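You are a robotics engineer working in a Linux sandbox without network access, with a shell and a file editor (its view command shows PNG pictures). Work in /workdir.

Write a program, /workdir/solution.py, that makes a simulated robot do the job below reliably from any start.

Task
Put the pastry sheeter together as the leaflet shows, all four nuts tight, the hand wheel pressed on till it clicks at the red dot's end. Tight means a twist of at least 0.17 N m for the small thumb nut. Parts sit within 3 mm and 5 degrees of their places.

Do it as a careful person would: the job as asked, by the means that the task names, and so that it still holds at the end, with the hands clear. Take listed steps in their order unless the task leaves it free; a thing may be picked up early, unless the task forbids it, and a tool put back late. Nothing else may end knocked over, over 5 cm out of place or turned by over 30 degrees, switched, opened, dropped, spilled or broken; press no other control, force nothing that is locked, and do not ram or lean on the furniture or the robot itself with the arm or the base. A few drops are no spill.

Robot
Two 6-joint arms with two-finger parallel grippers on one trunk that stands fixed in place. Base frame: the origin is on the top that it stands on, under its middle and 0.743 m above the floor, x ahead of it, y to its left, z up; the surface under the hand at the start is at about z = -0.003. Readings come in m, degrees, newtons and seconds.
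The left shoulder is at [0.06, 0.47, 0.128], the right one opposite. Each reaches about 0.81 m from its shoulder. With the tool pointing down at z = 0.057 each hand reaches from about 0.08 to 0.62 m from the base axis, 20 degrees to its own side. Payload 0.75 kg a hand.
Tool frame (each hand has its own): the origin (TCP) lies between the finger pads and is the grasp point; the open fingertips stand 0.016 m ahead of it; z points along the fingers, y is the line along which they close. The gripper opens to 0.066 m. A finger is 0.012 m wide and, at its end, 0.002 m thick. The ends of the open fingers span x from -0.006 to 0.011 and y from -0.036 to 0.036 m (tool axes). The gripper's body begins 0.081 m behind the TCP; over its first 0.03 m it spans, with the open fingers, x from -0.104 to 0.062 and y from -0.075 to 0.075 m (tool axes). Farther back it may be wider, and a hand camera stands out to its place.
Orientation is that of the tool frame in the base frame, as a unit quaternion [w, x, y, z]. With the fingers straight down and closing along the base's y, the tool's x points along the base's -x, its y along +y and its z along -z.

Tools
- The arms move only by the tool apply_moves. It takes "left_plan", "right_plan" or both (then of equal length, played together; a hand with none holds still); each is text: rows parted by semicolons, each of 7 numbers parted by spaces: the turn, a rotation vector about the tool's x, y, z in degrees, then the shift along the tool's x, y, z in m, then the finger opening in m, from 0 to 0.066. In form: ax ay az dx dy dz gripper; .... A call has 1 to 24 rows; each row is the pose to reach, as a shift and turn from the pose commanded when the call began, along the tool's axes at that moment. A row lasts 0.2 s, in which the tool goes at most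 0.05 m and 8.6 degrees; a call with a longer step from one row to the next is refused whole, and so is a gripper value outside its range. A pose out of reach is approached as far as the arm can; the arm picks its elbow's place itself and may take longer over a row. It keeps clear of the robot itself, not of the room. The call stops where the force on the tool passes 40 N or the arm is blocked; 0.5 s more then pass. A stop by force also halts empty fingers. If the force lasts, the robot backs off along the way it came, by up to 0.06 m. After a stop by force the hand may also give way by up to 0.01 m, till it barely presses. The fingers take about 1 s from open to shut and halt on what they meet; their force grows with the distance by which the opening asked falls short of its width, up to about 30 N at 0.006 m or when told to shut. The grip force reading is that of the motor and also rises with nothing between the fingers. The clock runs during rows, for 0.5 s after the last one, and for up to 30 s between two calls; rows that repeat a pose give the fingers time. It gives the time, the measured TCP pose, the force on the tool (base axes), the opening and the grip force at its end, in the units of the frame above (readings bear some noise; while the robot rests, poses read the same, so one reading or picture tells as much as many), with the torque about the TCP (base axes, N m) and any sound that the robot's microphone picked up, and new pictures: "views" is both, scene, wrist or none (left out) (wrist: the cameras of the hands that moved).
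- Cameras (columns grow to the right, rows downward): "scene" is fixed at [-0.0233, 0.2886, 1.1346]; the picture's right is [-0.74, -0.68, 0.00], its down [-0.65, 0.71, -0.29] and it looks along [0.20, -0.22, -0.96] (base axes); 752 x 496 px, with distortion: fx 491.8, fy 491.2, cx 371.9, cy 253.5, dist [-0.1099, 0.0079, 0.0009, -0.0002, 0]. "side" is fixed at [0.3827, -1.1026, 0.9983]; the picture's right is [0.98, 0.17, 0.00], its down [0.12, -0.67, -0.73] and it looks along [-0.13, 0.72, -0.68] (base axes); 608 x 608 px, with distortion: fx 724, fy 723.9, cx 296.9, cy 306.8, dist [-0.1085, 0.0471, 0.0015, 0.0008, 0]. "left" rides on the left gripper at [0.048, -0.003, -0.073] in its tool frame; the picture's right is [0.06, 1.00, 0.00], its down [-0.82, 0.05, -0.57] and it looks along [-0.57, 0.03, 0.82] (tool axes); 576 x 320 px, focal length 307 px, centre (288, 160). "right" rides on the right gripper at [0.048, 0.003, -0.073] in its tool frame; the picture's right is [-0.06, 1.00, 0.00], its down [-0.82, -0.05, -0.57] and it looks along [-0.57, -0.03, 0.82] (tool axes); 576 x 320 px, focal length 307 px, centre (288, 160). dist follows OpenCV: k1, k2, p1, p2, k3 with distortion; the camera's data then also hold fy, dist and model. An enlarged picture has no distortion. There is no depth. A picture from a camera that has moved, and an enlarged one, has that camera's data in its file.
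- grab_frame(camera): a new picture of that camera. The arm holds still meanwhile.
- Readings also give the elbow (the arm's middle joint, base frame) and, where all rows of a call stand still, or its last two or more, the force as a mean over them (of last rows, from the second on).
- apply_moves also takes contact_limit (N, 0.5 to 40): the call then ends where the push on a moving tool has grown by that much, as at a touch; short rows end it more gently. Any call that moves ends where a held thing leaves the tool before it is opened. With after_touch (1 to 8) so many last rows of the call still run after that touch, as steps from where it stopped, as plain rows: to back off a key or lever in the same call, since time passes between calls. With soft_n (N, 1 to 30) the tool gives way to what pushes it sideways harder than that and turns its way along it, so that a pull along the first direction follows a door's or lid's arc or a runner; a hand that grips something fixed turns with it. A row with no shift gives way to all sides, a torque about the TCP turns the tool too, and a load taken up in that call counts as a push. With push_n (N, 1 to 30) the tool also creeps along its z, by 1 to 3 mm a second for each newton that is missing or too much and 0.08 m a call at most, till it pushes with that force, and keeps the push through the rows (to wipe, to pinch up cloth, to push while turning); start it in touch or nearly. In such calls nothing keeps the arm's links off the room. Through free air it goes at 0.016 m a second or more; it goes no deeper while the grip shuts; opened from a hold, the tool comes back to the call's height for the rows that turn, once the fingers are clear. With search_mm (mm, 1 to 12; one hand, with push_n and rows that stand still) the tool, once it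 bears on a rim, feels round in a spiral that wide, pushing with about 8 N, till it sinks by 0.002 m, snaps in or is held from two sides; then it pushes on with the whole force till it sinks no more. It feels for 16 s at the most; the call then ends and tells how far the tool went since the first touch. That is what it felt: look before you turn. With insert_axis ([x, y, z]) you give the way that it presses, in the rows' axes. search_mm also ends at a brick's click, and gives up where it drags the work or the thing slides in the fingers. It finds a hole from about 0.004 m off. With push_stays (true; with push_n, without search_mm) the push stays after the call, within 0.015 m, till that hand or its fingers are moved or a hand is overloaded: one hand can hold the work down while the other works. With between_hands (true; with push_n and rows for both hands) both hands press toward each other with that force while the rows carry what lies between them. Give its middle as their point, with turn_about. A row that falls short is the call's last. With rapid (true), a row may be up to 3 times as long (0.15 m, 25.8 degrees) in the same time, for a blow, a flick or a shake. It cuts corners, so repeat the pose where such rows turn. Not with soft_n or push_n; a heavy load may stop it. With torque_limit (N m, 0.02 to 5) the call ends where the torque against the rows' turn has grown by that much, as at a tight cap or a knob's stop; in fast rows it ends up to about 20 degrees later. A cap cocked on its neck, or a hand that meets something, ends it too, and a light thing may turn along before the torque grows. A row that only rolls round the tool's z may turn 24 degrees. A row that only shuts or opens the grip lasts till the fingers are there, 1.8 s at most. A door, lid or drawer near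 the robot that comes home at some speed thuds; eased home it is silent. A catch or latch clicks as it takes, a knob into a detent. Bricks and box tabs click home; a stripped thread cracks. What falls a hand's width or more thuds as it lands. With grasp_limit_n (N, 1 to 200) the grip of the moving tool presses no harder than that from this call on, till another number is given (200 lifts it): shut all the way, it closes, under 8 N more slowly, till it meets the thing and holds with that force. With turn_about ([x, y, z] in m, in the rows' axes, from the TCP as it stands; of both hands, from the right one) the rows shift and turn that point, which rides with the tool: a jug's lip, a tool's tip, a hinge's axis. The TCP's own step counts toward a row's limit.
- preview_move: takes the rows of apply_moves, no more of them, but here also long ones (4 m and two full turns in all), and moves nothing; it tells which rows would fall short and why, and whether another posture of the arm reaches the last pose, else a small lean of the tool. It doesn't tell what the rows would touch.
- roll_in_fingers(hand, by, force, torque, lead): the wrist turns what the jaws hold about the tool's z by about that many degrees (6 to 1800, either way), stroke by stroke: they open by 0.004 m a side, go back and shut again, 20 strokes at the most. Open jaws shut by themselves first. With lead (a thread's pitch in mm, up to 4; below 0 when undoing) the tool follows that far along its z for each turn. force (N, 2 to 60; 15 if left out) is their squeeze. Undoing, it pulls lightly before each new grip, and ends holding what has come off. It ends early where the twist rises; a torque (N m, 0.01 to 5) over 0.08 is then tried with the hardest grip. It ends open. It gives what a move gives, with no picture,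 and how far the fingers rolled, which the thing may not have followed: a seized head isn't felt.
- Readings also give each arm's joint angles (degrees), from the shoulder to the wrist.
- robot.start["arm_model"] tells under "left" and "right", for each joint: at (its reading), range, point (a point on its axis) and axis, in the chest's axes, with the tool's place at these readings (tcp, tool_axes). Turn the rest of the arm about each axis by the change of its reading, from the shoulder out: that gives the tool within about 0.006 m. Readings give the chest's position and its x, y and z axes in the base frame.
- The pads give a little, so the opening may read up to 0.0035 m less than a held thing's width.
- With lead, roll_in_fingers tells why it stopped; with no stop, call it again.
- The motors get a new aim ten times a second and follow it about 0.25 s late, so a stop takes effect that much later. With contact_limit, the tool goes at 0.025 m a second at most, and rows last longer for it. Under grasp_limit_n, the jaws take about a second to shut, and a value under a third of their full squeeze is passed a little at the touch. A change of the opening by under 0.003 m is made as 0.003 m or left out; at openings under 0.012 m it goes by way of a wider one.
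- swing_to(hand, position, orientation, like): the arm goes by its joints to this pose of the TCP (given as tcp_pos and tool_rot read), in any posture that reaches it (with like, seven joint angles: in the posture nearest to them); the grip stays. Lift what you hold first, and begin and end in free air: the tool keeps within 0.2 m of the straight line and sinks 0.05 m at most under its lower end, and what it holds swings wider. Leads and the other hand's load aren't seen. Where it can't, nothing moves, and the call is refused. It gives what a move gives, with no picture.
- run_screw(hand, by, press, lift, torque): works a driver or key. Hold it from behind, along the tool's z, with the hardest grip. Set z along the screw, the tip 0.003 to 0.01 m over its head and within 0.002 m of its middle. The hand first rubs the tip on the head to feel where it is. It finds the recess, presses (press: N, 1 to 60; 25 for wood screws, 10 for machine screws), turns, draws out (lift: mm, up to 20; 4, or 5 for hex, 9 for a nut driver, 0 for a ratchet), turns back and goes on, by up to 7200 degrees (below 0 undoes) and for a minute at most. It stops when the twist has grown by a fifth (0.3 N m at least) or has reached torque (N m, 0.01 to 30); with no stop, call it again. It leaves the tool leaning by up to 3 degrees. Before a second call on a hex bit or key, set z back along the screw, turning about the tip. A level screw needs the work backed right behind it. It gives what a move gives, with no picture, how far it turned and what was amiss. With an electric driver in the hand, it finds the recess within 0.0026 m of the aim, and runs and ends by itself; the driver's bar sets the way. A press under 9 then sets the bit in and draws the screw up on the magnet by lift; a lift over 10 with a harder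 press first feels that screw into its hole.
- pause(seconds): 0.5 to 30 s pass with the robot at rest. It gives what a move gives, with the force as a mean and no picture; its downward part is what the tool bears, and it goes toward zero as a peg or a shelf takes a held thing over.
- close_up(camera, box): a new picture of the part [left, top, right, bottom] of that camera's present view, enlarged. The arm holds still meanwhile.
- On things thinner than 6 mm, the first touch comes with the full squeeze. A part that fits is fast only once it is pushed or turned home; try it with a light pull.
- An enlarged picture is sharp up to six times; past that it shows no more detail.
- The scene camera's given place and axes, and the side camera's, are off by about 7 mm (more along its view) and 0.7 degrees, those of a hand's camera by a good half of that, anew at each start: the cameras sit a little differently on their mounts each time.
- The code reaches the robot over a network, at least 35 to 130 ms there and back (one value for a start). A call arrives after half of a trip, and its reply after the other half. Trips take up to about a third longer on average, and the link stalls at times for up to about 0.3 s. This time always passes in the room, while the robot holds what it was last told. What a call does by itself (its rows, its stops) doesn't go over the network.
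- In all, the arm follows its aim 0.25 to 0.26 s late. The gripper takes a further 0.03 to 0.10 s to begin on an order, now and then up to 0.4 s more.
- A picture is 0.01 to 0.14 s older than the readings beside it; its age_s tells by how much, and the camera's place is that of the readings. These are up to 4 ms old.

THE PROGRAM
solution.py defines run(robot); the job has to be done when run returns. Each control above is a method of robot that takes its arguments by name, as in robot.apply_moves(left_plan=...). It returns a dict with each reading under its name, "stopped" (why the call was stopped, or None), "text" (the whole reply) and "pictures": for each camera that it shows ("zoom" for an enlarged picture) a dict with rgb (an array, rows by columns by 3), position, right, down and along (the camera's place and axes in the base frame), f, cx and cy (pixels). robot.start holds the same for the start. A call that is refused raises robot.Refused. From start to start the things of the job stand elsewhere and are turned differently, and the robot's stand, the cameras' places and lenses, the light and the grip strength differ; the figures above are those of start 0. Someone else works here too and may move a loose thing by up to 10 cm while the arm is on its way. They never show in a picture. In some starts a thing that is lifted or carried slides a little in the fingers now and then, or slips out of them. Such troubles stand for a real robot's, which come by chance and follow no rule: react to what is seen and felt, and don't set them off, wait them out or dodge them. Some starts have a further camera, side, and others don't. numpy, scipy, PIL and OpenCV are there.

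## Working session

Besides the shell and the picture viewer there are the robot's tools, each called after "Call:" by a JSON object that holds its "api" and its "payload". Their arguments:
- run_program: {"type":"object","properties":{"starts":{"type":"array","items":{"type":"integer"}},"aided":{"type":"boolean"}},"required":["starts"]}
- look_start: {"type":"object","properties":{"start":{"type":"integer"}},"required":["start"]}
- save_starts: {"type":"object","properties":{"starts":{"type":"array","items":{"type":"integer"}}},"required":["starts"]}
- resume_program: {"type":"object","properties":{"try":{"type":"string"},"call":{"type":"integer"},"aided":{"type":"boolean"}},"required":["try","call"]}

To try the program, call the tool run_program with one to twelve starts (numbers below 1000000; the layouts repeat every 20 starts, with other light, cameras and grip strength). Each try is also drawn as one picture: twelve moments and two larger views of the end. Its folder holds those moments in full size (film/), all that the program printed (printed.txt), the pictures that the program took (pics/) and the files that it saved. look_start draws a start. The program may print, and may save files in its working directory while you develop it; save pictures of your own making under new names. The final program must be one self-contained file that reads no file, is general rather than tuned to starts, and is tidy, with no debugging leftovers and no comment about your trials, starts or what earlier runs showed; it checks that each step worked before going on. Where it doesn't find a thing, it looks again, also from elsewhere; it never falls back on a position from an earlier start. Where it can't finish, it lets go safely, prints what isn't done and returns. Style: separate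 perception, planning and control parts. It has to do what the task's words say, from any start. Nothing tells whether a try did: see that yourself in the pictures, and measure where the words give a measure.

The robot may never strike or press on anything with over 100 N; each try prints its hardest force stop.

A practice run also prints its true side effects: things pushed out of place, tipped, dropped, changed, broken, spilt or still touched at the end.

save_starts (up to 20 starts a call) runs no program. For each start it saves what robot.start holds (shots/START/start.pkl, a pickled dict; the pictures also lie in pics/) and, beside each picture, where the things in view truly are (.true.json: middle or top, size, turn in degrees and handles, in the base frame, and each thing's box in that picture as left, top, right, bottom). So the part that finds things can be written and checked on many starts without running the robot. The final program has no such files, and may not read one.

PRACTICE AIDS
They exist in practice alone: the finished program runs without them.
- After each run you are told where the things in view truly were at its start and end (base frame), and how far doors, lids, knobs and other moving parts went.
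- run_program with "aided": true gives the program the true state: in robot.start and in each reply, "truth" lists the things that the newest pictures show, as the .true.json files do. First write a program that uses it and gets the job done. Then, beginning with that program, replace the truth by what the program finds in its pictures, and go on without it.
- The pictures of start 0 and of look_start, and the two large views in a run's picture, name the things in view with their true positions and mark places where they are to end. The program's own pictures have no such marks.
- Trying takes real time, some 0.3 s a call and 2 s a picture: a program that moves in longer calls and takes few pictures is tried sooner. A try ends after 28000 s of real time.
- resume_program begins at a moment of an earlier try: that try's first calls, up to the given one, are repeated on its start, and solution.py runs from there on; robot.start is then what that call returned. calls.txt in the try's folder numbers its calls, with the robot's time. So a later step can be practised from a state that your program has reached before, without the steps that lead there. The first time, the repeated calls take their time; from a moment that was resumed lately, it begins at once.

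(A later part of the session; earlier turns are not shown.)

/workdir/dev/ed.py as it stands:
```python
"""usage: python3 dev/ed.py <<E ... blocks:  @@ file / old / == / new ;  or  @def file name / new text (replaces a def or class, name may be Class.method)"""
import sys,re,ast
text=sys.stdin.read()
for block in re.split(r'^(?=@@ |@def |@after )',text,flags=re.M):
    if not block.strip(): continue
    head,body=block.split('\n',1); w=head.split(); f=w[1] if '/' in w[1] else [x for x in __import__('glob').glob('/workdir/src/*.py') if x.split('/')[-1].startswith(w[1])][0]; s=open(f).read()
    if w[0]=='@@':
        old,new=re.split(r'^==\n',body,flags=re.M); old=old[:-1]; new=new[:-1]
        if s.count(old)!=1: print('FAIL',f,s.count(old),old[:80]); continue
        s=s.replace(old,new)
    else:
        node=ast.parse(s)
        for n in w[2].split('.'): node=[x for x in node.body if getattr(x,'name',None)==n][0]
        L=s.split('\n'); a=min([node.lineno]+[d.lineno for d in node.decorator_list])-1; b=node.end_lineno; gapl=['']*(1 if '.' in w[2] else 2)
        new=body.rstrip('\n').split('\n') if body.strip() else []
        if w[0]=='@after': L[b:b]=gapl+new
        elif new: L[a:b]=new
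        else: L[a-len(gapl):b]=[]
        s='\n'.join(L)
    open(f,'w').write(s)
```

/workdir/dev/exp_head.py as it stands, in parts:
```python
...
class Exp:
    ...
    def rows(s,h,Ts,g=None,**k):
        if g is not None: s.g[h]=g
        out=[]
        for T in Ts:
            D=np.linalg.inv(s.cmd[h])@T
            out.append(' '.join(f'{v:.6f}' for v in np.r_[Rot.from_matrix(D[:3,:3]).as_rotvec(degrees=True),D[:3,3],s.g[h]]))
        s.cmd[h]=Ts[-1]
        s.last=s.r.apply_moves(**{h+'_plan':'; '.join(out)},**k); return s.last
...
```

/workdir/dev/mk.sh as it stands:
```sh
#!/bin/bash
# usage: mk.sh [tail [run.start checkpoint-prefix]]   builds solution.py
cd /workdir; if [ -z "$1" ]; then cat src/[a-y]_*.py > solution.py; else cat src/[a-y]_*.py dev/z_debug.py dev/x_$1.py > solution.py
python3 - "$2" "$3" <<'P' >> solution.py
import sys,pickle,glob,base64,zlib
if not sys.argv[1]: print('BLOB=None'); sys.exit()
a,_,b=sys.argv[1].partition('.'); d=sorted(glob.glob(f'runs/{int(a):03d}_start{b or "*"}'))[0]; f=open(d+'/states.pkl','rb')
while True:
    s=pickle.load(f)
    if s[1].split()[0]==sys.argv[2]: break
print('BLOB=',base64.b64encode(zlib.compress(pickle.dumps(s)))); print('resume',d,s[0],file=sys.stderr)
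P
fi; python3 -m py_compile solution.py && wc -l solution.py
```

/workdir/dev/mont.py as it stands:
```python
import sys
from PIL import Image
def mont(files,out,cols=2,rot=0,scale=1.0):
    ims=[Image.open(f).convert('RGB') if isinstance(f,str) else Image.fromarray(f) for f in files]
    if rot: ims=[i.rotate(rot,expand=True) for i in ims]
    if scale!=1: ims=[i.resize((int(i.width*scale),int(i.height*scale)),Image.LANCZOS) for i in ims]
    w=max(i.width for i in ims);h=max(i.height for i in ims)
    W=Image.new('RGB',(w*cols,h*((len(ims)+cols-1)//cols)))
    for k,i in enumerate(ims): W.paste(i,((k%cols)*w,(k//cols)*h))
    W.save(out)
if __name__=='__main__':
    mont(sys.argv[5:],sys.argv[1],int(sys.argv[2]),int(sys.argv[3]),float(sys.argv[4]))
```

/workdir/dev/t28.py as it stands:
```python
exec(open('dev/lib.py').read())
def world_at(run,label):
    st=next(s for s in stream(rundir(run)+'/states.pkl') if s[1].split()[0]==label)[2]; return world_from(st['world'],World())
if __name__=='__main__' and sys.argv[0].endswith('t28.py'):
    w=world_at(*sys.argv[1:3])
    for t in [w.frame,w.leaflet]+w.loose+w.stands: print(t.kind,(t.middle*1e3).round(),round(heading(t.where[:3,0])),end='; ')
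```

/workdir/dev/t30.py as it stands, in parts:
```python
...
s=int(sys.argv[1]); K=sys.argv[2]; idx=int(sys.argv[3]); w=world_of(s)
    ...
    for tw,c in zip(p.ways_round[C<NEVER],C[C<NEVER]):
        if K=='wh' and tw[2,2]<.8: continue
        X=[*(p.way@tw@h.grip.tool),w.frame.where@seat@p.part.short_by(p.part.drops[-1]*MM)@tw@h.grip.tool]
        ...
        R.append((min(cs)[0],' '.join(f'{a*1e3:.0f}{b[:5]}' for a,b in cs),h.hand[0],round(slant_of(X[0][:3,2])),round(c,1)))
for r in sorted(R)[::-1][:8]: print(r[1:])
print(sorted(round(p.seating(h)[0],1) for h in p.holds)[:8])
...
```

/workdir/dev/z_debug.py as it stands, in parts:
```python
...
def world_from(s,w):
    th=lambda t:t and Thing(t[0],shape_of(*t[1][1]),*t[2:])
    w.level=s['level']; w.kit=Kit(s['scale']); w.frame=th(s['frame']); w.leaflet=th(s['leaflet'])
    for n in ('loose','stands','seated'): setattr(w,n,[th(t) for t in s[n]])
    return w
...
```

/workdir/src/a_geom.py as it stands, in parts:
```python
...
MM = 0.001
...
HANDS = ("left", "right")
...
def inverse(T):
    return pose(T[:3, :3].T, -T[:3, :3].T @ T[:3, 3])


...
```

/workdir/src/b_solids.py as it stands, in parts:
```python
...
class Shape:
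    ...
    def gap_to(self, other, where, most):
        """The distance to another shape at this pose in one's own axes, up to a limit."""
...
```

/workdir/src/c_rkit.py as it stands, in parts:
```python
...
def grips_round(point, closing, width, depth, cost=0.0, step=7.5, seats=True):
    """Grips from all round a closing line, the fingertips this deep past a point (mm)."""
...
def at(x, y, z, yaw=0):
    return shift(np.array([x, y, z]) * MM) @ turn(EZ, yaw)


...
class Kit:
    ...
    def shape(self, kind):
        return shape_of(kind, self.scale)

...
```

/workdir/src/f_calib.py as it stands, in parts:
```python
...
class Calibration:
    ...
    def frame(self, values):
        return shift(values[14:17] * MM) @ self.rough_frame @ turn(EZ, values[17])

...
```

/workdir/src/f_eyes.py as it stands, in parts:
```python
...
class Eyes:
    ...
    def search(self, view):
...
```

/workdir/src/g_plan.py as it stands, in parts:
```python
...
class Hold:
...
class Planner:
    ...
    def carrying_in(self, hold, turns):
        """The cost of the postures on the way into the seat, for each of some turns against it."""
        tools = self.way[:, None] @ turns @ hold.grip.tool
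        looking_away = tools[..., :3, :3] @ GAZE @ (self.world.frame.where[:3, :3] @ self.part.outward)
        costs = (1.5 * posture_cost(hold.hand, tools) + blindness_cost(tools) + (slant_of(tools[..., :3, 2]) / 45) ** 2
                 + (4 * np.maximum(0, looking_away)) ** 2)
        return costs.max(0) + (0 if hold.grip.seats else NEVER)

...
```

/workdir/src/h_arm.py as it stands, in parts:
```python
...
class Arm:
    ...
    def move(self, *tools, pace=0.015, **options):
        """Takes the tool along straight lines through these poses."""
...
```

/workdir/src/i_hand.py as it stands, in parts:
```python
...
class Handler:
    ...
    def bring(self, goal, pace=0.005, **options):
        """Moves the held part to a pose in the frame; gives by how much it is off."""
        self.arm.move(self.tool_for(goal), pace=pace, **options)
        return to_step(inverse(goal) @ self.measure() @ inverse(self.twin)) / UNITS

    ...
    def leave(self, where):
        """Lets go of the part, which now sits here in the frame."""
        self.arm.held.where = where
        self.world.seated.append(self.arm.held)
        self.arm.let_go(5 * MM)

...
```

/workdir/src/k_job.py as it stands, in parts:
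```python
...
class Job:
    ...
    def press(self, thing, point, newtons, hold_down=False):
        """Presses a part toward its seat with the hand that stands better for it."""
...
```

```bash
cd /workdir; python3 dev/ed.py <<'E'
@@ c_rkit
    grips = [grip for T in rolls for grip in grips_round((19, 0, 20.2), T[:3, 1], 12.1, 6, step=15)]
==
    grips = [grip for T in rolls for grip in grips_round((19, 0, 20.2), T[:3, 1], 12.1, 6, step=10)]
@@ c_rkit
[at(34, 0, 0), at(18, 0, 0)], (30
==
[at(24, 0, 28), at(21, 0, 8), at(18, 0, 0)], (30
@@ g_plan
        self.holds = [Hold(hand, grip) for hand in HANDS for grip in self.kit.grips(thing.kind)]
==
        self.holds = [Hold(hand, grip) for hand in HANDS for grip in self.kit.grips(thing.kind)]
        self.brushing = np.array([max(map(self.leaflet_cost, self.way @ T)) for T in self.ways_round])

    def leaflet_cost(self, where):
        leaflet, berth = self.world.leaflet, 10 * MM
        free = self.thing.shape.gap_to(leaflet.shape, inverse(where) @ leaflet.where, berth) if leaflet else berth
        return max(0, berth - free) / (2 * MM)
@@ g_plan
                                 for index, cost in enumerate(self.carrying_in(hold, self.ways_round))], nearness)
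==
                                 for index, cost in enumerate(self.carrying_in(hold, self.ways_round) + self.brushing)],
                                nearness)
@@ g_plan
            lengths[rows[hand], 1] = [self.carrying_in(nodes[index], self.ways_round).min() for index in rows[hand]]
==
            lengths[rows[hand], 1] = [min(self.carrying_in(nodes[index], self.ways_round) + self.brushing)
                                      for index in rows[hand]]
@@ i_hand
        self.bring(step.where, 0.002, touching=True)
        self.leave(step.where @ at(2.5, 0, 0) @ step.twin)
==
        self.bring(step.where @ at(2, 0, 0), 0.002, touching=True)
        rest = arm.tool
        arm.press(-self.frame[:3, 0], 28, 15 * MM)
        arm.move(rest, pace=0.004, touching=True)
        self.leave(step.where @ at(2.5 * (arm.clicks == 0), 0, 0) @ step.twin)
@@ dev/z_debug.py
    return dict(level=w.level,
==
    return dict(back=w.back,level=w.level,
@@ dev/z_debug.py
    w.level=s['level'];
==
    w.back=s.get('back',.7); w.level=s['level'];
E
grep -n "w.level=s\['level'\]" dev/lib.py | head; sed -i "s/w.level=s\['level'\];/w.back=s.get('back',.7); w.level=s['level'];/" dev/lib.py
sed -i "s/if K=='wh' and tw\[2,2\]<.8: continue/if K=='whe' and tw[2,2]<.3: continue/; s/for r in sorted(R)\[::-1\]\[:8\]/for r in sorted(set(R))[::-1][:3]/" dev/t30.py
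for p in "14 9" "8 13"; do set -- $p; python3 dev/t30.py $1 whe 0 | sed 's/np.float64//g' | cut -c1-200 > /tmp/a.txt & python3 dev/t30.py $2 whe 0  | sed 's/np.float64//g'| cut -c1-200 > /tmp/b.txt; wait; cat /tmp/a.txt /tmp/b.txt; done; ls runs | tail -8
```

```text
92:    w.level=s['level']; w.kit=Kit(s['scale']); w.frame=th(s['frame']); w.leaflet=th(s['leaflet'])
('15leafl 9leafl 8leafl 14nut', 'r', 30, (5.8))
('11leafl 4leafl 3leafl 10leafl', 'r', 45, (4.1))
('10leafl 2leafl 0leafl -2bar', 'r', 45, (3.5))
[(5.1), inf, inf, inf, inf, inf, inf, inf]
588 6.3035808 pick up {('gripping', 'pick up', np.True_): 1, ('seating', '', np.True_): 1}
588 6.3035808 pick up {('gripping', 'pick up', np.True_): 1, ('seating', '', np.True_): 1}
[((1.2), 'right', 12, (5.1)), ((1.2), 'right', 12, inf), ((1.2), 'right', 12, inf), ((1.4), 'right', 12, inf), ((1.4), 'right', 12, inf), ((1.6), 'right', 12, inf), ((1.8), 'right', 12, inf), ((1.9), 
('13leafl 6leafl 4leafl 12nut', 'l', 30, (4.8))
('10leafl 2leafl 1leafl 9nut', 'l', 30, (3.5))
('9leafl -0leafl -2leafl 12leafl', 'l', 45, (4.0))
[(7.5), (11.3), inf, inf, inf, inf, inf, inf]
596 6.5 None {}
596 31.374763 pick up {('gripping', 'pick up', np.True_): 30, ('seating', '', False): 95, ('gripping', 'pick up', False): 6, ('seating', '', np.True_): 2, ('handing_over', '', False): 47, ('handing_ov
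[((1.2), 'right', 13, inf), ((1.2), 'right', 13, inf), ((1.4), 'right', 13, inf), ((1.6), 'right', 13, inf), ((1.8), 'right', 13, inf), ((1.9), 'right', 12, inf), ((1.9), 'right', 12, inf), ((1.9), 'r
('20leafl 16leafl 15leafl 16nut', 'r', 45, (4.8))
('24fixtu 20leafl 18leafl 13nut', 'r', 30, (1.5))
('24fixtu 19leafl 17leafl 10nut', 'r', 30, (1.6))
[(1.9), (2.0), (2.0), (3.7), (4.9), (7.9), (7.9), (8.9)]
596 3.1234794 pick up {('gripping', 'pick up', np.True_): 1, ('seating', '', np.True_): 1}
596 3.1234794 pick up {('gripping', 'pick up', np.True_): 1, ('seating', '', np.True_): 1}
[((1.2), 'right', 12, (1.9)), ((1.2), 'right', 12, inf), ((1.2), 'right', 12, inf), ((1.4), 'right', 12, inf), ((1.6), 'right', 12, (3.7)), ((1.6), 'right', 12, inf), ((1.9), 'right', 12, (2.0)), ((1.
('23leafl 21leafl 19leafl 20steel', 'l', 46, (4.5))
('24fixtu 21leafl 19bar 19bar', 'l', 45, (8.6))
('24fixtu 20leafl 18leafl 21steel', 'l', 46, (6.5))
[(2.6), (3.4), (4.1), (4.8), (5.1), (5.1), (5.3), (5.6)]
598 6.5 None {('gripping', 'pick up', np.True_): 1, ('seating', '', False): 1, ('gripping', 'pick up', False): 1}
598 13.754551 pick up {('gripping', 'pick up', np.True_): 11, ('seating', '', False): 10, ('gripping', 'pick up', False): 8, ('seating', '', np.True_): 38, ('handing_over', '', False): 9, ('handing_ov
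[((1.5), 'right', 13, inf), ((1.9), 'right', 12, inf), ((1.9), 'right', 13, inf), ((1.9), 'right', 13, inf), ((1.9), 'right', 13, inf), ((2.0), 'right', 13, inf), ((2.1), 'right', 13, inf), ((2.2), 'r
038_start20
039_start20
040_start20
041_start20
042_start21
042_start22
042_start26
042_start27
```

```bash
cd /workdir; grep CHECKPOINT runs/038_start20/log.txt | tail -2; dev/mk.sh go 38 18
```

```text
[1047 1466s] CHECKPOINT 1047 15 nut
[1175 1767s] CHECKPOINT 1175 16 nut
3089 solution.pyTraceback (most recent call last):
  File "<stdin>", line 5, in <module>
EOFError: Ran out of input
```

```bash
cd /workdir; dev/mk.sh go 38 16; python3 dev/t28.py 38.20 16 | tail -12 | cut -c1-150; grep -n "PLAN\|CHECK" runs/041_start20/log.txt | head
```

```text
3090 solution.py
frame [298.  19.  59.] 78; leaflet [556. -72. 116.] 2; wheel [ 158. -275.   23.] -77; nut [ 412. -209.    6.] 2; nut [ 331. -228.    6.] 0; roller res
1:[1175 0s] PLAN pick up: wheel right lean 32 drop 0 at [ 0.16 -0.27  0.02] 2.1s
9:[1191 1786s] PLAN take over: wheel left lean 59 drop 0 at [ 0.18 -0.    0.14] 2.3s
20:[1212 1811s] PLAN seat: wheel left lean 15 drop 3 at [0.11 0.   0.04] 0.1s
78:[1244 1850s] CHECKPOINT 1244 17 wheelresume runs/038_start20 1175
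```

Call:
{"api": "resume_program", "payload": {"try": "038_start20", "call": 1175, "aided": true}}

```text
start 20: the program ran to its end; ended at 3320 s after 1380 calls; force stops 12, the hardest at 55 N; side effects: none; picture: runs/043_start20/film.png
truly, at the start (base frame, m): sheeter frame middle [0.304, 0.019, 0.057], turned 77.0 degrees; flour pan middle [0.368, 0.251, 0.003], turned 101.0 degrees; brass bearing middle [0.403, -0.157, 0.005], turned -148.0 degrees; brass bearing middle [0.226, -0.429, 0.005], turned -28.0 degrees; blue gap block middle [0.141, -0.154, 0.015], turned 168.0 degrees; blue gap block middle [0.263, -0.53, 0.015], turned 116.0 degrees; black bearing middle [0.543, -0.331, 0.008], turned 10.0 degrees; black bearing middle [0.407, -0.314, 0.008], turned 71.0 degrees; steel drive roller middle [0.111, 0.271, 0.019], turned -34.0 degrees; white upper roller middle [0.171, 0.242, 0.019], turned 146.0 degrees; clamp bar middle [0.307, -0.167, 0.002], turned -83.0 degrees; feed board middle [0.48, 0.247, 0.02], turned 91.0 degrees; clamp bar middle [0.461, -0.159, 0.002], turned -179.0 degrees; feed board middle [0.362, 0.475, 0.02], turned -165.0 degrees; finger guard middle [0.141, -0.023, 0.019], turned -101.0 degrees; small thumb nut middle [0.335, -0.232, 0.004], turned -125.0 degrees
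truly, at the end (base frame, m): sheeter frame middle [0.272, 0.063, 0.057], turned 0.0 degrees; flour pan middle [0.272, 0.069, 0.016], turned 13.0 degrees; blue gap block middle [0.192, 0.063, 0.06], turned 180.0 degrees; blue gap block middle [0.351, 0.062, 0.06], turned 180.0 degrees; black bearing middle [0.352, 0.062, 0.089], turned 180.0 degrees; black bearing middle [0.193, 0.063, 0.089], turned 0.0 degrees; steel drive roller middle [0.281, 0.062, 0.041], turned 90.0 degrees; white upper roller middle [0.272, 0.062, 0.078], turned 90.0 degrees; clamp bar middle [0.193, 0.063, 0.106], turned 180.0 degrees; feed board middle [0.273, 0.017, 0.033], turned 1.0 degrees; clamp bar middle [0.351, 0.063, 0.106], turned 0.0 degrees; feed board middle [0.241, 0.13, 0.033], turned 33.0 degrees; finger guard middle [0.272, 0.034, 0.084], turned 180.0 degrees; small thumb nut middle [0.045, 0.19, 0.004], turned -44.0 degrees; small thumb nut middle [0.193, 0.087, 0.119], turned 128.0 degrees; small thumb nut middle [0.622, 0.185, 0.004], turned 16.0 degrees
Stopped early: no nut could be brought to its place.
Not done: 2 x nut not fitted; 1 x wheel not fitted; a nut is not fast; a nut is not fast.
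```

```bash
cd /workdir; grep -v "fit#" runs/043_start20/log.txt | cut -c1-210 | head -60
```

```text
[1175 0s] PLAN pick up: nut right lean 0 drop 0 span 0 at [ 0.41 -0.21 -0.  ] 0.9s
[1195 1789s]  PICKED nut w=20.3/21.0 off [ 0.1  0.1 -0.  -0.8 -0.7  1.1]
[1195 1789s] PLAN seat: nut right lean 0 drop 0 span 145 at [-0.08  0.02  0.11] 0.1s
[1201 1803s]  WATCH from [201.  34. 279.]
[1206 1805s]   z=137 err [-0.1  0.2  0.1 -0.2  0.7 -0.7] F [-1 -4  0] slip [-0.2 -0.2  0.1] T[-1.5 -0.4  0.7 -1.1]
[1209 1807s]   z=123 err [-0.  -0.1 -0.1  0.2 -0.5  3.8] F [ 0  0 12] slip [-0.1 -0.2  0.1] T[-1.6 -0.1  0.1 -0.9]
[1212 1809s]   z=123 err [ 0.  -0.1 -0.1  0.4 -0.5  3.8] F [ 0 -1 10] slip [-0.1 -0.3  0.1] T[-1.7 -0.1  0.1 -0.9]
[1215 1810s]   z=123 err [-0.  -0.4 -0.1  0.5 -0.5  3.8] F [ 0  0 11] slip [-0.1 -0.3  0.1] T[-0.8  0.1  1.1 -0.9]
[1219 1815s]   z=116 err [-0.6  0.6 -0.4  0.5 -2.  10.8] F [-2 -5 12] slip [ 1.7 -0.6  0. ] T[-1.8  0.2 -0.  -0.6]
[1222 1817s]   z=124 err [ 0.2 -0.6  0.   0.4 -0.4  2.2] F [1 3 4] slip [ 1.6 -0.5 -0. ] T[-1.7 -0.3  1.  -1. ]
[1225 1819s]   z=123 err [-0.2 -0.5 -0.   0.4 -0.4  3.9] F [-1 -3  6] slip [ 1.5 -0.5 -0.1] T[-0.7 -0.1  1.  -1. ]
[1228 1821s]   z=123 err [-0.1 -0.5 -0.   0.4 -0.3  3.9] F [ 0 -3  7] slip [ 1.4 -0.5 -0.1] T[-0.8 -0.1  1.  -1. ]
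[1231 1822s]   z=123 err [ 0.  -0.6 -0.   0.5 -0.3  3.8] F [-2 -3  8] slip [ 1.4 -0.5 -0.1] T[-0.8 -0.1  1.1 -1. ]
[1235 1827s]   z=116 err [-0.2  0.5 -0.4  0.2 -1.1 10.7] F [ 0 -3 15] slip [ 2.6 -0.4 -2.2] T[-0.9 -0.5  0.1  3.4]
[1238 1829s]   z=124 err [ 0.3 -0.4  0.2  0.6  1.3  2.2] F [0 2 6] slip [ 2.4 -0.4 -2.3] T[-1.2 -0.7  1.1  3.8]
[1241 1831s]   z=123 err [ 0.4 -0.5  0.   0.8  1.3  3.7] F [-2 -2 12] slip [ 2.3 -0.4 -2.4] T[-1.3 -0.7  1.2  4. ]
[1244 1832s]   z=123 err [-0.5 -0.6 -0.   0.9  1.1  3.7] F [-1 -1 14] slip [ 2.9 -0.6 -2.3] T[-1.4 -0.6  1.2  4. ]
[1247 1834s]   z=123 err [ 0.3 -0.3  0.1  0.9  1.3  3.7] F [-4 -5 10] slip [ 2.7 -0.5 -2.4] T[-1.5 -0.6  0.2  3.9]
[1251 1838s]   z=116 err [ 0.2 -0.6 -0.2  1.1 -0.9 10.4] F [-1 -4 22] slip [ 2.8 -0.4 -2.7] T[-0.8 -0.1  1.3  4.2]
[1254 1841s]   z=124 err [ 0.2 -0.5  0.4  3.4  2.1  1.9] F [-3 -2  8] slip [ 2.7 -0.3 -2.9] T[-1.1 -0.8  1.4  9.6]
[1257 1843s]   z=123 err [ 0.1 -0.8 -0.1  2.2  1.5  3.6] F [1 6 7] slip [ 2.7 -0.2 -3.1] T[-0.8 -0.4  1.3  9.1]
[1260 1844s]   z=123 err [ 0.1 -0.7  0.1  1.7  1.4  3.6] F [-2  0 14] slip [ 2.7 -0.1 -3.2] T[-1.3 -0.6  1.3  9.9]
[1263 1846s]   z=123 err [ 0.1 -0.6  0.2  1.6  1.5  3.7] F [-1  0 15] slip [ 2.7 -0.1 -3.2] T[-1.2 -0.6  1.2  9.8]
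[1267 1850s]   z=116 err [-1.7 -0.7 -0.2  0.5 -2.2 11. ] F [-2 -6 23] slip [ 4.  -0.5 -3.5] T[-1.6  0.1  0.8 10.1]
[1270 1853s]   z=124 err [ 0.1 -0.4  0.4  2.7  1.2  2.3] F [-3 -2 13] slip [ 3.8 -0.5 -3.6] T[-1.3 -0.2  1.   9.6]
[1273 1854s]   z=123 err [ 0.1 -0.8  0.4  1.8  0.9  3.9] F [1 6 9] slip [ 3.6 -0.4 -3.7] T[-1.4 -0.   1.   9.6]
[1276 1856s]   z=123 err [-0.1 -0.9 -0.   1.7  0.8  3.8] F [-1  2 18] slip [ 3.5 -0.4 -3.7] T[-1.3  0.   1.1 10. ]
[1279 1858s]   z=123 err [ 0.1 -0.5 -0.   1.7  0.9  3.8] F [-2 -2 18] slip [ 3.4 -0.4 -3.7] T[-1.3 -0.1  1.1 10. ]
[1283 1862s]   z=116 err [-0.2 -0.5 -0.1  0.4 -2.5 10.7] F [-2 -4 28] slip [ 3.5 -0.4 -3.7] T[-1.2 -0.4  1.  10.1]
[1286 1864s]   z=124 err [-0.1 -0.4 -0.   2.6  0.8  2.3] F [-2  0 15] slip [ 3.4 -0.4 -3.7] T[-1.  -0.8  1.  11. ]
[1289 1866s]   z=123 err [-0.1 -0.8  0.3  2.6  0.8  4. ] F [ 0  6 16] slip [ 3.4 -0.4 -3.7] T[-0.9 -0.8  0.9 10.7]
[1292 1868s]   z=123 err [-0.1 -0.8 -0.1  2.4  0.8  4. ] F [-1  4 18] slip [ 3.4 -0.4 -3.7] T[-0.8 -0.7  0.9 10.1]
[1295 1869s]   z=123 err [-0.1 -0.7 -0.1  2.3  0.7  4. ] F [-1  3 18] slip [ 3.5 -0.4 -3.8] T[-0.7 -0.7  0.9 10.1]
[1296 1872s] SETBACK the nut does not go into its place
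[1297 1873s] PLAN seat: nut right lean 4 drop 0 span 65 at [-0.08  0.02  0.11] 0.1s
[1303 1887s]  WATCH from [ 108. -121.  193.]
[1308 1890s]   z=137 err [ 0.3  1.9  0.3 -2.2  0.1 -9.6] F [2 3 1] slip [ 1.6 -0.1 -4. ] T[-0.7  0.   0.6 10.7]
[1311 1892s]   z=137 err [ 0.4  1.6 -0.  -3.3  1.2 -9.7] F [2 4 1] slip [ 1.6 -0.2 -4.1] T[-0.7 -0.3  0.7 11. ]
[1314 1894s]   z=137 err [-0.1  0.6  0.3 -0.7 -0.3 -6.2] F [1 4 0] slip [ 1.6 -0.1 -4.1] T[-0.7 -0.4  0.2 10.7]
[1317 1895s]   z=123 err [-0.2 -0.1 -0.  -1.5 -0.1  4.2] F [0 1 9] slip [ 1.5 -0.1 -4.3] T[-0.8 -0.8 -0.3 11. ]
[1320 1897s]   z=123 err [-0.2 -0.1 -0.1 -1.5 -0.1  4.2] F [-2 -5 14] slip [ 1.5 -0.1 -4.4] T[-0.8 -0.8 -0.4 11.1]
[1323 1899s]   z=123 err [-0.2  0.2  0.2 -0.9 -0.2  4.1] F [ -4 -10  14] slip [ 1.5 -0.1 -4.5] T[-0.5 -0.4 -0.2 10.8]
[1327 1903s]   z=116 err [ 0.2 -0.7 -0.2  0.9 -2.  11.4] F [ 0 -4 22] slip [ 1.6 -0.1 -4.5] T[-1.   0.6 -0.6 13.2]
[1330 1905s]   z=124 err [-0.4 -0.5 -0.5  1.6 -4.2  2.6] F [-2 -4 12] slip [ 1.6 -0.1 -4.5] T[-1.1 -0.2  0.6 14.5]
[1333 1907s]   z=123 err [-0.5 -0.8 -0.4  1.6 -4.1  4.4] F [ 3  3 13] slip [ 1.5 -0.2 -4.5] T[-1.  -0.2  0.5 14.4]
[1336 1909s]   z=123 err [-0.4 -0.8 -0.3  1.5 -4.1  4.3] F [ 3 -1 16] slip [ 1.4 -0.2 -4.5] T[-0.9 -0.3  0.6 14.3]
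[1339 1911s]   z=123 err [-0.4 -0.8 -0.3  1.4 -3.9  4.3] F [ 3  1 18] slip [ 1.4 -0.3 -4.5] T[-0.9 -0.4  0.6 14.3]
[1343 1916s]   z=116 err [ 0.4 -0.8 -0.6  1.7 -3.5 11.6] F [ 2 -1 23] slip [ 1.4 -0.4 -4.6] T[-1.7  0.1  0.2 14.6]
[1346 1918s]   z=124 err [-0.6 -0.7 -0.7  2.1 -5.   2.8] F [ 3 -2 15] slip [ 1.4 -0.5 -4.6] T[-0.4 -0.1  0.5 14.7]
[1349 1920s]   z=123 err [-0.7 -1.  -0.5  2.  -4.9  4.3] F [ 5  4 20] slip [ 1.3 -0.5 -4.7] T[-0.2 -0.2  0.5 14.5]
[1352 1922s]   z=123 err [-0.5 -1.  -0.5  1.9 -4.8  4.3] F [ 7  5 18] slip [ 1.3 -0.6 -4.7] T[-0.1 -0.3  0.6 14.5]
[1355 1923s]   z=123 err [-0.3 -1.1 -0.5  1.7 -4.7  4.2] F [ 7  6 20] slip [ 1.2 -0.7 -4.7] T[-0.8 -0.6  0.7 14.5]
[1359 1928s]   z=116 err [ 0.4 -0.5 -0.2  0.8 -2.7 11.6] F [ 4 -3 28] slip [ 1.2 -0.6 -4.7] T[-0.4  0.2  0.2 14.2]
[1362 1930s]   z=124 err [-0.5 -0.4 -0.5  1.  -3.6  2.7] F [ 4 -3 16] slip [ 1.3 -0.6 -4.7] T[-0.5 -0.7  0.6 14.5]
[1365 1932s]   z=123 err [-0.5 -0.6 -0.3  0.9 -3.5  4.3] F [ 4  0 21] slip [ 1.2 -0.7 -4.8] T[-0.4 -0.9  0.6 14.3]
[1368 1934s]   z=123 err [-0.4 -0.6 -0.3  0.8 -3.4  4.3] F [ 6  2 21] slip [ 1.2 -0.7 -4.8] T[-0.2 -1.   0.6 14.3]
[1371 1936s]   z=123 err [-0.4 -0.7 -0.3  0.7 -3.3  4.2] F [ 7  2 23] slip [ 1.2 -0.8 -4.8] T[-0.1 -1.   0.7 14.3]
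[1375 1941s]   z=116 err [ 0.3 -0.4 -0.2 -0.7 -0.9 11.6] F [ 3 -3 33] slip [ 1.2 -0.6 -4.8] T[-0.3 -0.1  0.2 15.2]
[1378 1943s]   z=124 err [-0.5 -0.1  0.  -0.4 -1.8  2.7] F [ 4 -4 18] slip [ 1.3 -0.7 -4.8] T[-0.5 -0.9  0.6 15. ]
[1381 1945s]   z=123 err [-0.2 -0.4  0.2 -0.5 -1.7  4.3] F [ 5  0 24] slip [ 1.3 -0.8 -4.9] T[-0.4 -0.9  0.6 14.8]
```

```bash
cd /workdir; grep -h SEATED runs/03[4-9]*/log.txt runs/042*/log.txt | python3 -c "
import sys,re,collections,numpy as np
D=collections.defaultdict(list)
for l in sys.stdin:
    m=re.search(r'SEATED (.*?) \[(.*?)\] s=([-\d.]+)',l)
    if m:
        v=np.array(m[2].split(),float); D[m[1]].append('%.1f/%.1f/%.2f'%(np.linalg.norm(v[3:]),np.linalg.norm(v[:3]*(('roller' not in m[1]),1,m[1]!='nut')),float(m[3])))
for k,v in D.items(): print(k,' '.join(v))
"; cat src/f_eyes.py
```

```text
pan 0.4/0.7/0.47 0.1/1.0/0.51 0.6/0.2/0.58 1.1/0.6/0.58
brass bearing 0.4/0.3/0.56 0.4/0.3/0.50 0.2/0.3/0.73 0.2/0.0/0.68 0.4/0.1/0.50 0.4/0.2/0.69 0.6/0.6/0.67 0.5/0.5/0.47
steel roller 0.7/1.3/0.47 0.8/0.4/0.74 0.7/1.2/0.53 0.7/0.1/0.60
blue block 0.4/0.2/0.53 0.2/0.4/0.55 0.3/0.2/0.59 0.3/0.2/0.54 0.6/0.7/0.48 0.3/0.1/0.65 0.6/0.1/0.59 0.5/0.2/0.53
white roller 0.7/0.9/0.55 0.7/0.9/0.75 0.7/0.6/0.68 0.6/0.0/0.67
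black bearing 0.3/0.2/0.67 0.2/0.4/0.57 0.5/0.6/0.74 0.6/0.6/0.62 0.7/0.5/0.69 0.4/0.4/0.62 0.2/0.5/0.71 0.3/0.5/0.68
board 0.2/0.6/0.69 0.5/0.5/0.62 0.5/0.4/0.76 0.4/0.3/0.70 0.9/0.2/0.83 0.6/0.5/0.70 0.4/0.4/0.74
guard 0.9/0.8/0.62 0.6/0.1/0.78 1.2/0.6/0.73
bar 0.6/1.2/0.73 0.1/0.4/0.75 0.2/0.2/0.79 0.2/0.2/0.71 0.4/0.4/0.78 0.6/1.1/0.77
nut 0.0/0.0/0.49 0.0/0.0/0.43 0.3/0.0/0.47 0.0/0.0/0.47
def turning_step(shape):
    return 360 / round(shape.radius / (0.65 * MM) + 2)


def lying_doubt(thing, millimetres):
    """The covariance of a thing on the table whose place is known this well."""
    degrees = min(7, 0.7 * millimetres * MM / thing.shape.radius / DEG)
    doubt = carried(pose(thing.where[:3, :3].T), spread((0.7, 0.7, degrees), (millimetres, millimetres, 1.5)))
    return doubt + spread({"wheel": (8, 4, 0), "guard": (3, 0, 0)}.get(thing.kind, 0), 0)


def face_of(thing):
    part = PARTS[thing.kind]
    return int(np.argmax([max((face @ twin)[2, :3] @ thing.where[2, :3] for twin in part.twins) for face in part.faces]))


def certainty(fit, picture, shape, screens):
    """From 0 to 1: is the thing that a model has been fitted to truly of that kind?"""
    return (fit.score + fit.closure) / 2 * colour_agreement(picture, hues(picture), shape, fit.where, screens)


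class Eyes:
    """Keeps the world up to date from the fixed cameras and those of the hands."""
    TABLE = (-0.14, 0.9), (-0.62, 0.62)

    def __init__(self, robot, world, arms):
        self.robot, self.world, self.arms = robot, world, arms
        self.corrections = {name: SAME for name in ("scene", "side") if name in robot.start["pictures"]}

    def whole(self, name, camera=None):
        return Picture(self.robot.grab_frame(camera=name)["pictures"][name], camera)

    def enlarged(self, name, wide, low, high):
        size = wide.size * np.clip(((high - low) / wide.size).max(), 0.17, 0.999)
        low = np.clip((low + high - size) / 2, 0, wide.size - size - 0.01)
        reply = self.robot.close_up(camera=name, box=np.r_[low, low + size].tolist())
        return Picture(reply["pictures"]["zoom"], wide.camera)

    def hand_picture(self, arm):
        return self.whole(arm.hand, arm.tool @ arm.mount)

    def close_to(self, arm, wide, points, margin):
        pixels = wide.pixels(points)
        return self.enlarged(arm.hand, wide, pixels.min(0) - margin, pixels.max(0) + margin)

    def overview(self, name="scene"):
        """A search of the table as a fixed camera sees it, the robot itself ruled out."""
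        wide = self.whole(name)
        wide.camera = self.corrections[name] @ wide.told
        pictures = [wide]
        for corner in itertools.product((0, 0.32, 0.64), repeat=2):
            grid = wide.size * (corner + np.array(list(itertools.product(np.linspace(0, 0.36, 6), repeat=2))))
            if (np.abs(wide.on_level(grid, 0)[:, :2] - (0.31, 0)) < (0.41, 0.58)).all(1).any():
                pictures.append(self.enlarged(name, wide, grid[0], grid[-1]))
        return self.search(plan_view(pictures, *self.TABLE, self.world.level))

    def survey(self, arm, point):
        """The same for the table round a point, as a hand's camera sees it."""
        return self.search(plan_view([self.hand_picture(arm)], *(point[:2, None] + (-0.17, 0.17)), self.world.level))

    def search(self, view):
        search = Search(view, self.world.level)
        for shape, where, _ in fixtures():
            search.rule_out(shape, where)
        for arm in self.arms.values():
            search.rule_out(arm_shape(arm.hand, arm.joints, 30), SAME)
            search.rule_out(hand_at(arm.width), arm.tool)
        return search

    def find_frame(self):
        """Finds the leaflet and the frame, and from that the kit's size, roughly."""
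        world = self.world
        for name in 2 * list(self.corrections):
            search = self.overview(name)
            score, size, where = search.find_with_size("leaflet", spun([turn(EZ, -15)], 1.5, 30))
            if score > 0.15:
                world.leaflet = Thing("leaflet", shape_of("leaflet", size), where, 10)
                search.rule_out(world.leaflet.shape, where)
            score, size, where = search.find_with_size("frame", spun([SAME], 5, 180))
            if score > 0.2:
                world.kit = Kit(size)
                world.frame = Thing("frame", world.kit.shape("frame"), where)
                return search.view
        raise Setback("the frame is nowhere to be seen")

    def true_up(self, name, search):
        """Corrects a fixed camera's pose by the frame, whose place the hands have measured."""
        where = self.world.frame.where
        doubt = carried(inverse(where) @ search.view.camera, spread(0.6, 6))
        fit = locate([search.view], self.world.assembly(), where, doubt)
        if fit.score > 0.2:
            self.corrections[name] = where @ inverse(fit.where)

    def is_gone(self, search, thing):
        """Whether a thing's place is in plain view without the thing."""
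        fit = fit_edges([search.view], [(thing.shape, SAME)], thing.where, lying_doubt(thing, 3), reaches=(6, 4, 2))
        covered = silhouette(search.view, thing.shape, thing.where) > 0
        return (covered.any() and search.taken[covered].mean() < 0.2
                and fit.closure * colour_agreement(search.view, search.shades, thing.shape, fit.where) < 0.1)

    def on_stand(self, search, kind):
        """Finds a stand together with the parts that it bears; the stand comes last."""
        kit = self.world.kit
        places = {name: kit.sized(T) for name, T in STANDS[kind].items() if self.world.missing(name)} | {kind: SAME}
        first = next(iter(places.values()))
        members = [(kit.shape(name), inverse(first) @ T) for name, T in places.items()]
        for fit in search.find(members, spun([first], turning_step(members[0][0])))[:2]:
            if fit.score > 0.2:
                where = search.grounded(fit.where @ inverse(first), SAME)
                yield [Thing(name, kit.shape(name), where @ T) for name, T in places.items()]

    def on_table(self, search, kind, faces, count):
        """Things that may be of this kind and lie on one of these faces, the likeliest first."""
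        kit, found = self.world.kit, []
        shape = kit.shape(kind)
        for face in faces:
            lie = kit.lie(kind, face)
            span = 360 / sum(angle_between((lie @ twin)[2, :3], lie[2, :3]) < 1 for twin in kit.twins(kind))
            found += [(fit.score, Thing(kind, shape, search.grounded(fit.where, lie)))
                      for fit in search.find([(shape, SAME)], spun([lie], turning_step(shape), span), count)]
        return [thing for score, thing in sorted(found, key=lambda entry: -entry[0]) if score > 0.2]

    def lies_near(self, pictures, kind, point, screens):
        """For each of its faces, the likeliest way for a part to lie on it near a point."""
        level, half = self.world.level, self.world.kit.shape(kind).radius + 0.035
        search = Search(plan_view(pictures, *(point[:2, None] + (-half, half)), level, half / 170), level)
        for shape, where, _ in screens:
            search.rule_out(shape, where)
        return [thing for face in PARTS[kind].faces for thing in self.on_table(search, kind, [face], 0)[:1]]

    def candidates(self, search, kind, any_face, tried):
        """Groups of things that may hold a missing part of this kind, the likeliest first.

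        The places that have been tried are left out, and new ones added."""
        world = self.world
        stand = next((name for name, parts in STANDS.items() if kind in parts), None)
        if stand and not any(thing.kind == stand for thing in world.stands):
            yield from self.on_stand(search, stand)
        for thing in self.on_table(search, kind, PARTS[kind].faces[:None if any_face else 1], world.missing(kind)):
            is_new = all(np.linalg.norm(thing.middle - place) > 0.015 + 0.4 * thing.shape.radius for place in tried)
            if is_new and world.has_room_for(thing, 12 * MM):
                tried.append(thing.middle)
                yield [thing]

    def screens(self, picture, arm, but):
        other = self.arms[OTHER[arm.hand]]
        screens = [(hand_at(other.width), other.tool, 3 * MM)] + fingers_in(picture, arm)
        if other.held not in (but, None):
            screens.append((other.held.shape, other.tool @ other.hold, 3 * MM))
        return screens + [(shape, where, 0.0) for shape, where, _ in self.world.bodies(but)]

    def pictures_of(self, arm, things):
        wide = self.hand_picture(arm)
        margin = 0.025 * wide.f / gap(wide.camera, things[0].where)[0]
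        close = self.close_to(arm, wide, np.vstack([moved(t.where, t.shape.points) for t in things]), margin)
        return wide, close, self.screens(wide, arm, things[0])

    def identify(self, arms, things):
        """Checks that a stand and its parts are about where they are thought to be, and
        gives them at their true poses. Each of the arms looks from another side."""
        first = things[0]
        for arm in arms:
            wide, close, screens = self.pictures_of(arm, things)
            members = [(thing.shape, inverse(first.where) @ thing.where) for thing in things]
            fit = locate([close], members, first.where, lying_doubt(first, 9), screens, count=6)
            if certainty(fit, wide, first.shape, screens) < 0.3:
                continue
            correction = levelled(fit.where, first.where) @ inverse(first.where)
            for thing in things:
                thing.where, thing.doubt = correction @ thing.where, 2.0
            for thing in things[:-1]:
                around = screens + [(other.shape, other.where, 0.0) for other in things if other is not thing]
                thing.where = locate([close], [(thing.shape, SAME)], thing.where, lying_doubt(thing, 2), around).where
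                if thing.kind == "steel roller":
                    self.is_turned_round(close, thing, thing.where, around)
            return things
        return []

    def recognise(self, arms, thing):
        """The same for a part on the table, which may lie on any of its faces."""
        merits, certainties, best = {}, {}, None
        for arm in arms:
            wide, close, screens = self.pictures_of(arm, [thing])
            if not best or certainties[best][0] < 0.2:
                options = self.lies_near([wide, close], thing.kind, thing.middle, screens) + [replace(thing)]
                merits = {option: 0.04 * (face_of(option) == 0) for option in options}
                certainties = {option: [0.2] * bool(best) for option in options}
            for option in merits:
                fit = locate([close], [(option.shape, SAME)], option.where, lying_doubt(option, option.doubt), screens)
                option.where, option.doubt = levelled(fit.where, option.where), 2.0
                sure = certainty(fit, wide, option.shape, screens) * self.world.has_room_for(option, 5 * MM)
                merits[option] += 0.75 * fit.score + 0.25 * fit.closure + 0.2 * np.log(fit.count + 1) - (sure < 0.2)
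                certainties[option].append(sure)
            best = max(merits, key=merits.get)
            if certainties[best][-1] > 0.45 and all(merits[best] > merit + 0.12 for option, merit in merits.items()
                                                    if face_of(option) != face_of(best)):
                break
        return [best] if best and np.mean(certainties[best]) > 0.3 else []

    def is_turned_round(self, picture, roller, where, screens):
        """Weighs up which of the steel roller's ends is the long one, and corrects its pose."""
        kit = self.world.kit
        screens = screens + [(kit.shape("white roller"), where, -2 * MM)]
        for (side, T), (length, end) in itertools.product(zip((1, -1), HALF_TURN), ((1, "long end"), (-1, "short end"))):
            fit = fit_edges([picture], [(kit.shape(end), SAME)], where @ T, spread(0.2, 0.3), screens, reaches=(3, 2))
            roller.proof += side * length * fit.score
        if roller.proof >= 0:
            return False
        roller.where, roller.proof = roller.where @ HALF_TURN[1], -roller.proof
        return True

    def sight(self, arm, thing, last):
        """Where a loose thing is by this arm's reckoning, from close by."""
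        picture = self.hand_picture(arm)
        screens = self.screens(picture, arm, thing)
        fit = locate([picture], [(thing.shape, SAME)], thing.where, lying_doubt(thing, 3), screens, last=last)
        if certainty(fit, picture, thing.shape, screens) < 0.22:
            self.world.forget(thing)
            raise Setback(f"the {thing.kind} is not where it was")
        if thing.kind == "steel roller" and self.is_turned_round(picture, thing, fit.where, screens):
            raise Setback("the steel roller lies the other way round")
        return fit.where

    def sight_offered(self, arm, giver, last):
        """The same for what the other hand holds out, whose fingers may hide most of it."""
        picture, thing = self.hand_picture(arm), giver.held
        members = [(thing.shape, SAME), (finger_shape(round(giver.width / MM)), inverse(giver.hold))]
        fit = locate([picture], members, thing.where, spread(2, 3), fingers_in(picture, arm), last=last)
        if fit.score < 0.2:
            raise Setback(f"the {thing.kind} is not seen in the other hand")
        return fit.where

    def sight_frame(self, arm, pictures, prior, millimetres):
        """Where the frame is by this arm's reckoning."""
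        screens = self.screens(pictures[0], arm, self.world.frame)
        if arm.held:
            screens.append((arm.held.shape, arm.tool @ arm.hold, 0.5 * MM))
        doubt = carried(inverse(prior) @ arm.tool, spread(0.22 * millimetres, millimetres))
        return locate(pictures, self.world.assembly(), prior, doubt, screens, count=2, most=40)


@dataclass(eq=False)
class Belief:
    where: np.ndarray
    doubt: np.ndarray
    score: float = 0.0
    rest: np.ndarray = None     # the step that the last view put down to the camera's place


@dataclass(eq=False)
class View:
    """A picture of a part, and what may hide it."""
    picture: Picture
    shape: Shape
    screens: list

    @staticmethod
    def bias(picture, where):
        return depth_doubt(picture, where, 0.01) + spread(0.4, 0.2)

    def refine(self, belief, slack=0, origin=SAME, unsure=0):
        """A belief in the light of this picture. The belief may count from an origin, whose
        error adds the covariance unsure to that of the part."""
        prior = origin @ belief.where
        doubt = belief.doubt + unsure + self.bias(self.picture, prior)
        fit = locate([self.picture], [(self.shape, SAME)], prior, doubt, self.screens, slack=slack)
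        stiffness = np.linalg.inv(doubt)
        pull, gain = stiffness @ to_step(inverse(prior) @ fit.where), belief.doubt @ stiffness
        return Belief(belief.where @ from_step(belief.doubt @ pull),
                      belief.doubt - gain @ (doubt - fit.covariance) @ gain.T,
                      belief.score + fit.score - 0.002 * fit.strain ** 2, np.dot(unsure, pull))


class Watch:
    """The camera of a hand at rest, trained on the frame. All poses here are in the frame."""

    def __init__(self, eyes, arm):
        self.eyes, self.arm, self.world = eyes, arm, eyes.world
        frame, wide = self.world.frame, eyes.hand_picture(arm)
        close = eyes.close_to(arm, wide, moved(frame.where, frame.shape.points), 5)
        fit = eyes.sight_frame(arm, [wide, close], frame.where, 2.5)
        if fit.score < 0.25:
            self.world.frame_is_sure = False
            raise Setback("the frame is not where it was")
        self.wide = wide.taken_from(inverse(fit.where) @ wide.camera)

    def look(self, thing, where, screens):
        """A view of a part that is about here, trued up by the frame beside it."""
        picture = self.eyes.close_to(self.arm, self.wide, moved(where, thing.shape.points), 25)
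        screens, rest = screens + fingers_in(picture, self.arm), self.world.assembly(but=thing)
        nudge = fit_edges([picture], rest, SAME, spread((0.03, 0.03, 0.3), (0.5, 0.5, 0.2)),
                          screens + [(thing.shape, where, 2 * MM)])
        if nudge.strain > 1.5:
            self.wide = self.wide.taken_from(inverse(nudge.where) @ self.wide.camera)
            self.world.frame.where = levelled(self.world.frame.where @ nudge.where, self.world.frame.where)
        return View(picture.taken_from(inverse(nudge.where) @ picture.camera), thing.shape,
                    screens + [(shape, T, 0.0) for shape, T in rest])
```

```bash
cd /workdir; for f in $(grep -l "slipped out" runs/*/log.txt); do echo $f; grep -v "fit#" $f | grep -B3 "slipped out" | cut -c1-230 | head -16; done 2>/dev/null | tail -60
```

```text
runs/018_start20/log.txt
[172 233s] PLAN brass bearing right cost 1.4 lean 0 drop 1  0.5s
[190 254s]  PICKED brass bearing w=17.5/17.7 off [ 0.2  0.4 -0.1  0.1 -0.8  0.5]
[191 257s]    > apply_moves stopped in row 9 (right hand): the held thing left the tool; the commanded pose is now the measured one
[191 257s] SETBACK the brass bearing has slipped out of the fingers
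runs/026_start23/log.txt
[612 784s] PLAN board left cost 2.3 lean 0 drop 0 spot [ 0.13 -0.07] 1.1s
[625 802s]  PICKED board w=59.8/60.4 off [-0.   0.2  0.  -0.4  0.   0.7]
[626 808s]    > apply_moves stopped in row 19 (left hand): the held thing left the tool; the commanded pose is now the measured one
[626 808s] SETBACK the board has slipped out of the fingers
runs/029_start20/log.txt
[608 786s] CHECKPOINT 608 9 black bearing
[608 786s] PLAN pick up: board left lean 0 drop 0 at [ 0.47  0.25 -0.  ] 0.3s
[623 811s]    > apply_moves stopped in row 5 (left hand): the held thing left the tool; the commanded pose is now the measured one
[623 811s] SETBACK the board has slipped out of the fingers
runs/038_start20/log.txt
[1191 1790s]  PICKED nut w=20.3/21.0 off [-0.1  0.  -0.1 -0.1 -0.8 -0.1]
[1191 1790s] PLAN set down: nut right lean 0 drop 0 at [ 0.17 -0.05 -0.  ] 1.6s
[1192 1794s]    > apply_moves stopped in row 7 (right hand): the held thing left the tool; the commanded pose is now the measured one
[1192 1794s] SETBACK the nut has slipped out of the fingers
--
[1277 1881s]   z=121 err [-0.1 -0.1 -0.3 -0.6 -0.3 -0. ] F [-4  3 -2] slip [-0.2 -0.2  6.5] T[ -0.7  -0.7   0.8 -44.7]
[1280 1883s]   z=119 err [-0.1  0.2 -0.2 -0.9 -0.2  1.2] F [ 3 -4  0] slip [-0.2 -0.2  6.4] T[ -0.4  -0.8   1.1 -44.8]
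[1281 1885s]    > apply_moves stopped in row 2 (left hand): the held thing left the tool; the commanded pose is now the measured one
[1281 1885s] SETBACK the nut has slipped out of the fingers
runs/042_start21/log.txt
[1780 2364s]   z=129 err [-0.  -0.2 -0.   0.5  1.9 -1.7] F [  4   5 -13] slip [ 2.7 -3.5  4. ] T[ -1.3  -2.5   0.5 -15. ]
[1783 2366s]   z=126 err [ 0.1  0.  -0.1  0.5  2.   1.8] F [ 7  7 -2] slip [ 2.6 -3.5  4.1] T[ -1.3  -2.6   0.5 -14.9]
[1784 2368s]    > apply_moves stopped in row 7 (right hand): the held thing left the tool; the commanded pose is now the measured one
[1784 2368s] SETBACK the nut has slipped out of the fingers
runs/042_start22/log.txt
[1655 2067s] PLAN take over: nut right lean 48 drop 0 at [ 0.33 -0.01  0.14] 1.9s
[1656 2070s]    > swing_to stops so far: 3, the hardest at 49 N
[1657 2071s]    > apply_moves stops so far: 4, the hardest at 51 N | stopped in row 3 (left hand): the force on the tool passed its limit at 51 N (the readings are from after the stop); the commanded pose is now the measured one
[1657 2071s] SETBACK the nut has slipped out of the fingers
runs/043_start20/log.txt
[1438 1995s]   z=124 err [-0.  -0.1 -1.2 -0.6  1.2  1.9] F [ 2 -1 13] slip [  8.1   1.5 -35.1] T[-1.  -0.9  0.4 10.2]
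[1441 1996s]   z=123 err [ 0.7  0.4  0.1  1.5 -1.3  3.1] F [-2 -6 16] slip [  9.    5.5 -45.3] T[-0.5 -0.7  0.7 22.9]
[1444 1998s]   z=123 err [-0.7 -0.2 -0.5  2.2 -1.8  3.7] F [6 5 7] slip [  9.5   8.4 -49.4] T[-1.1 -0.4  0.2 22.5]
[1445 2000s] SETBACK the nut has slipped out of the fingers
--
[1738 2294s] SETBACK the nut does not go into its place
[1739 2295s] PLAN seat: nut right lean 15 drop 0 span 55 at [-0.08  0.02  0.11] 0.6s
[1746 2314s] SETBACK the frame is not where it was
[1767 2355s] SETBACK the nut has slipped out of the fingers
--
[2033 2695s]  PICKED nut w=20.3/21.0 off [ 0.3 -0.2  0.1 -0.  -0.6  0.9]
[2033 2695s] PLAN seat: nut right lean 45 drop 0 span 65 at [-0.08  0.02  0.11] 8.5s
[2034 2708s]    > apply_moves stopped in row 21 (right hand): the held thing left the tool; the commanded pose is now the measured one
[2034 2708s] SETBACK the nut has slipped out of the fingers
```

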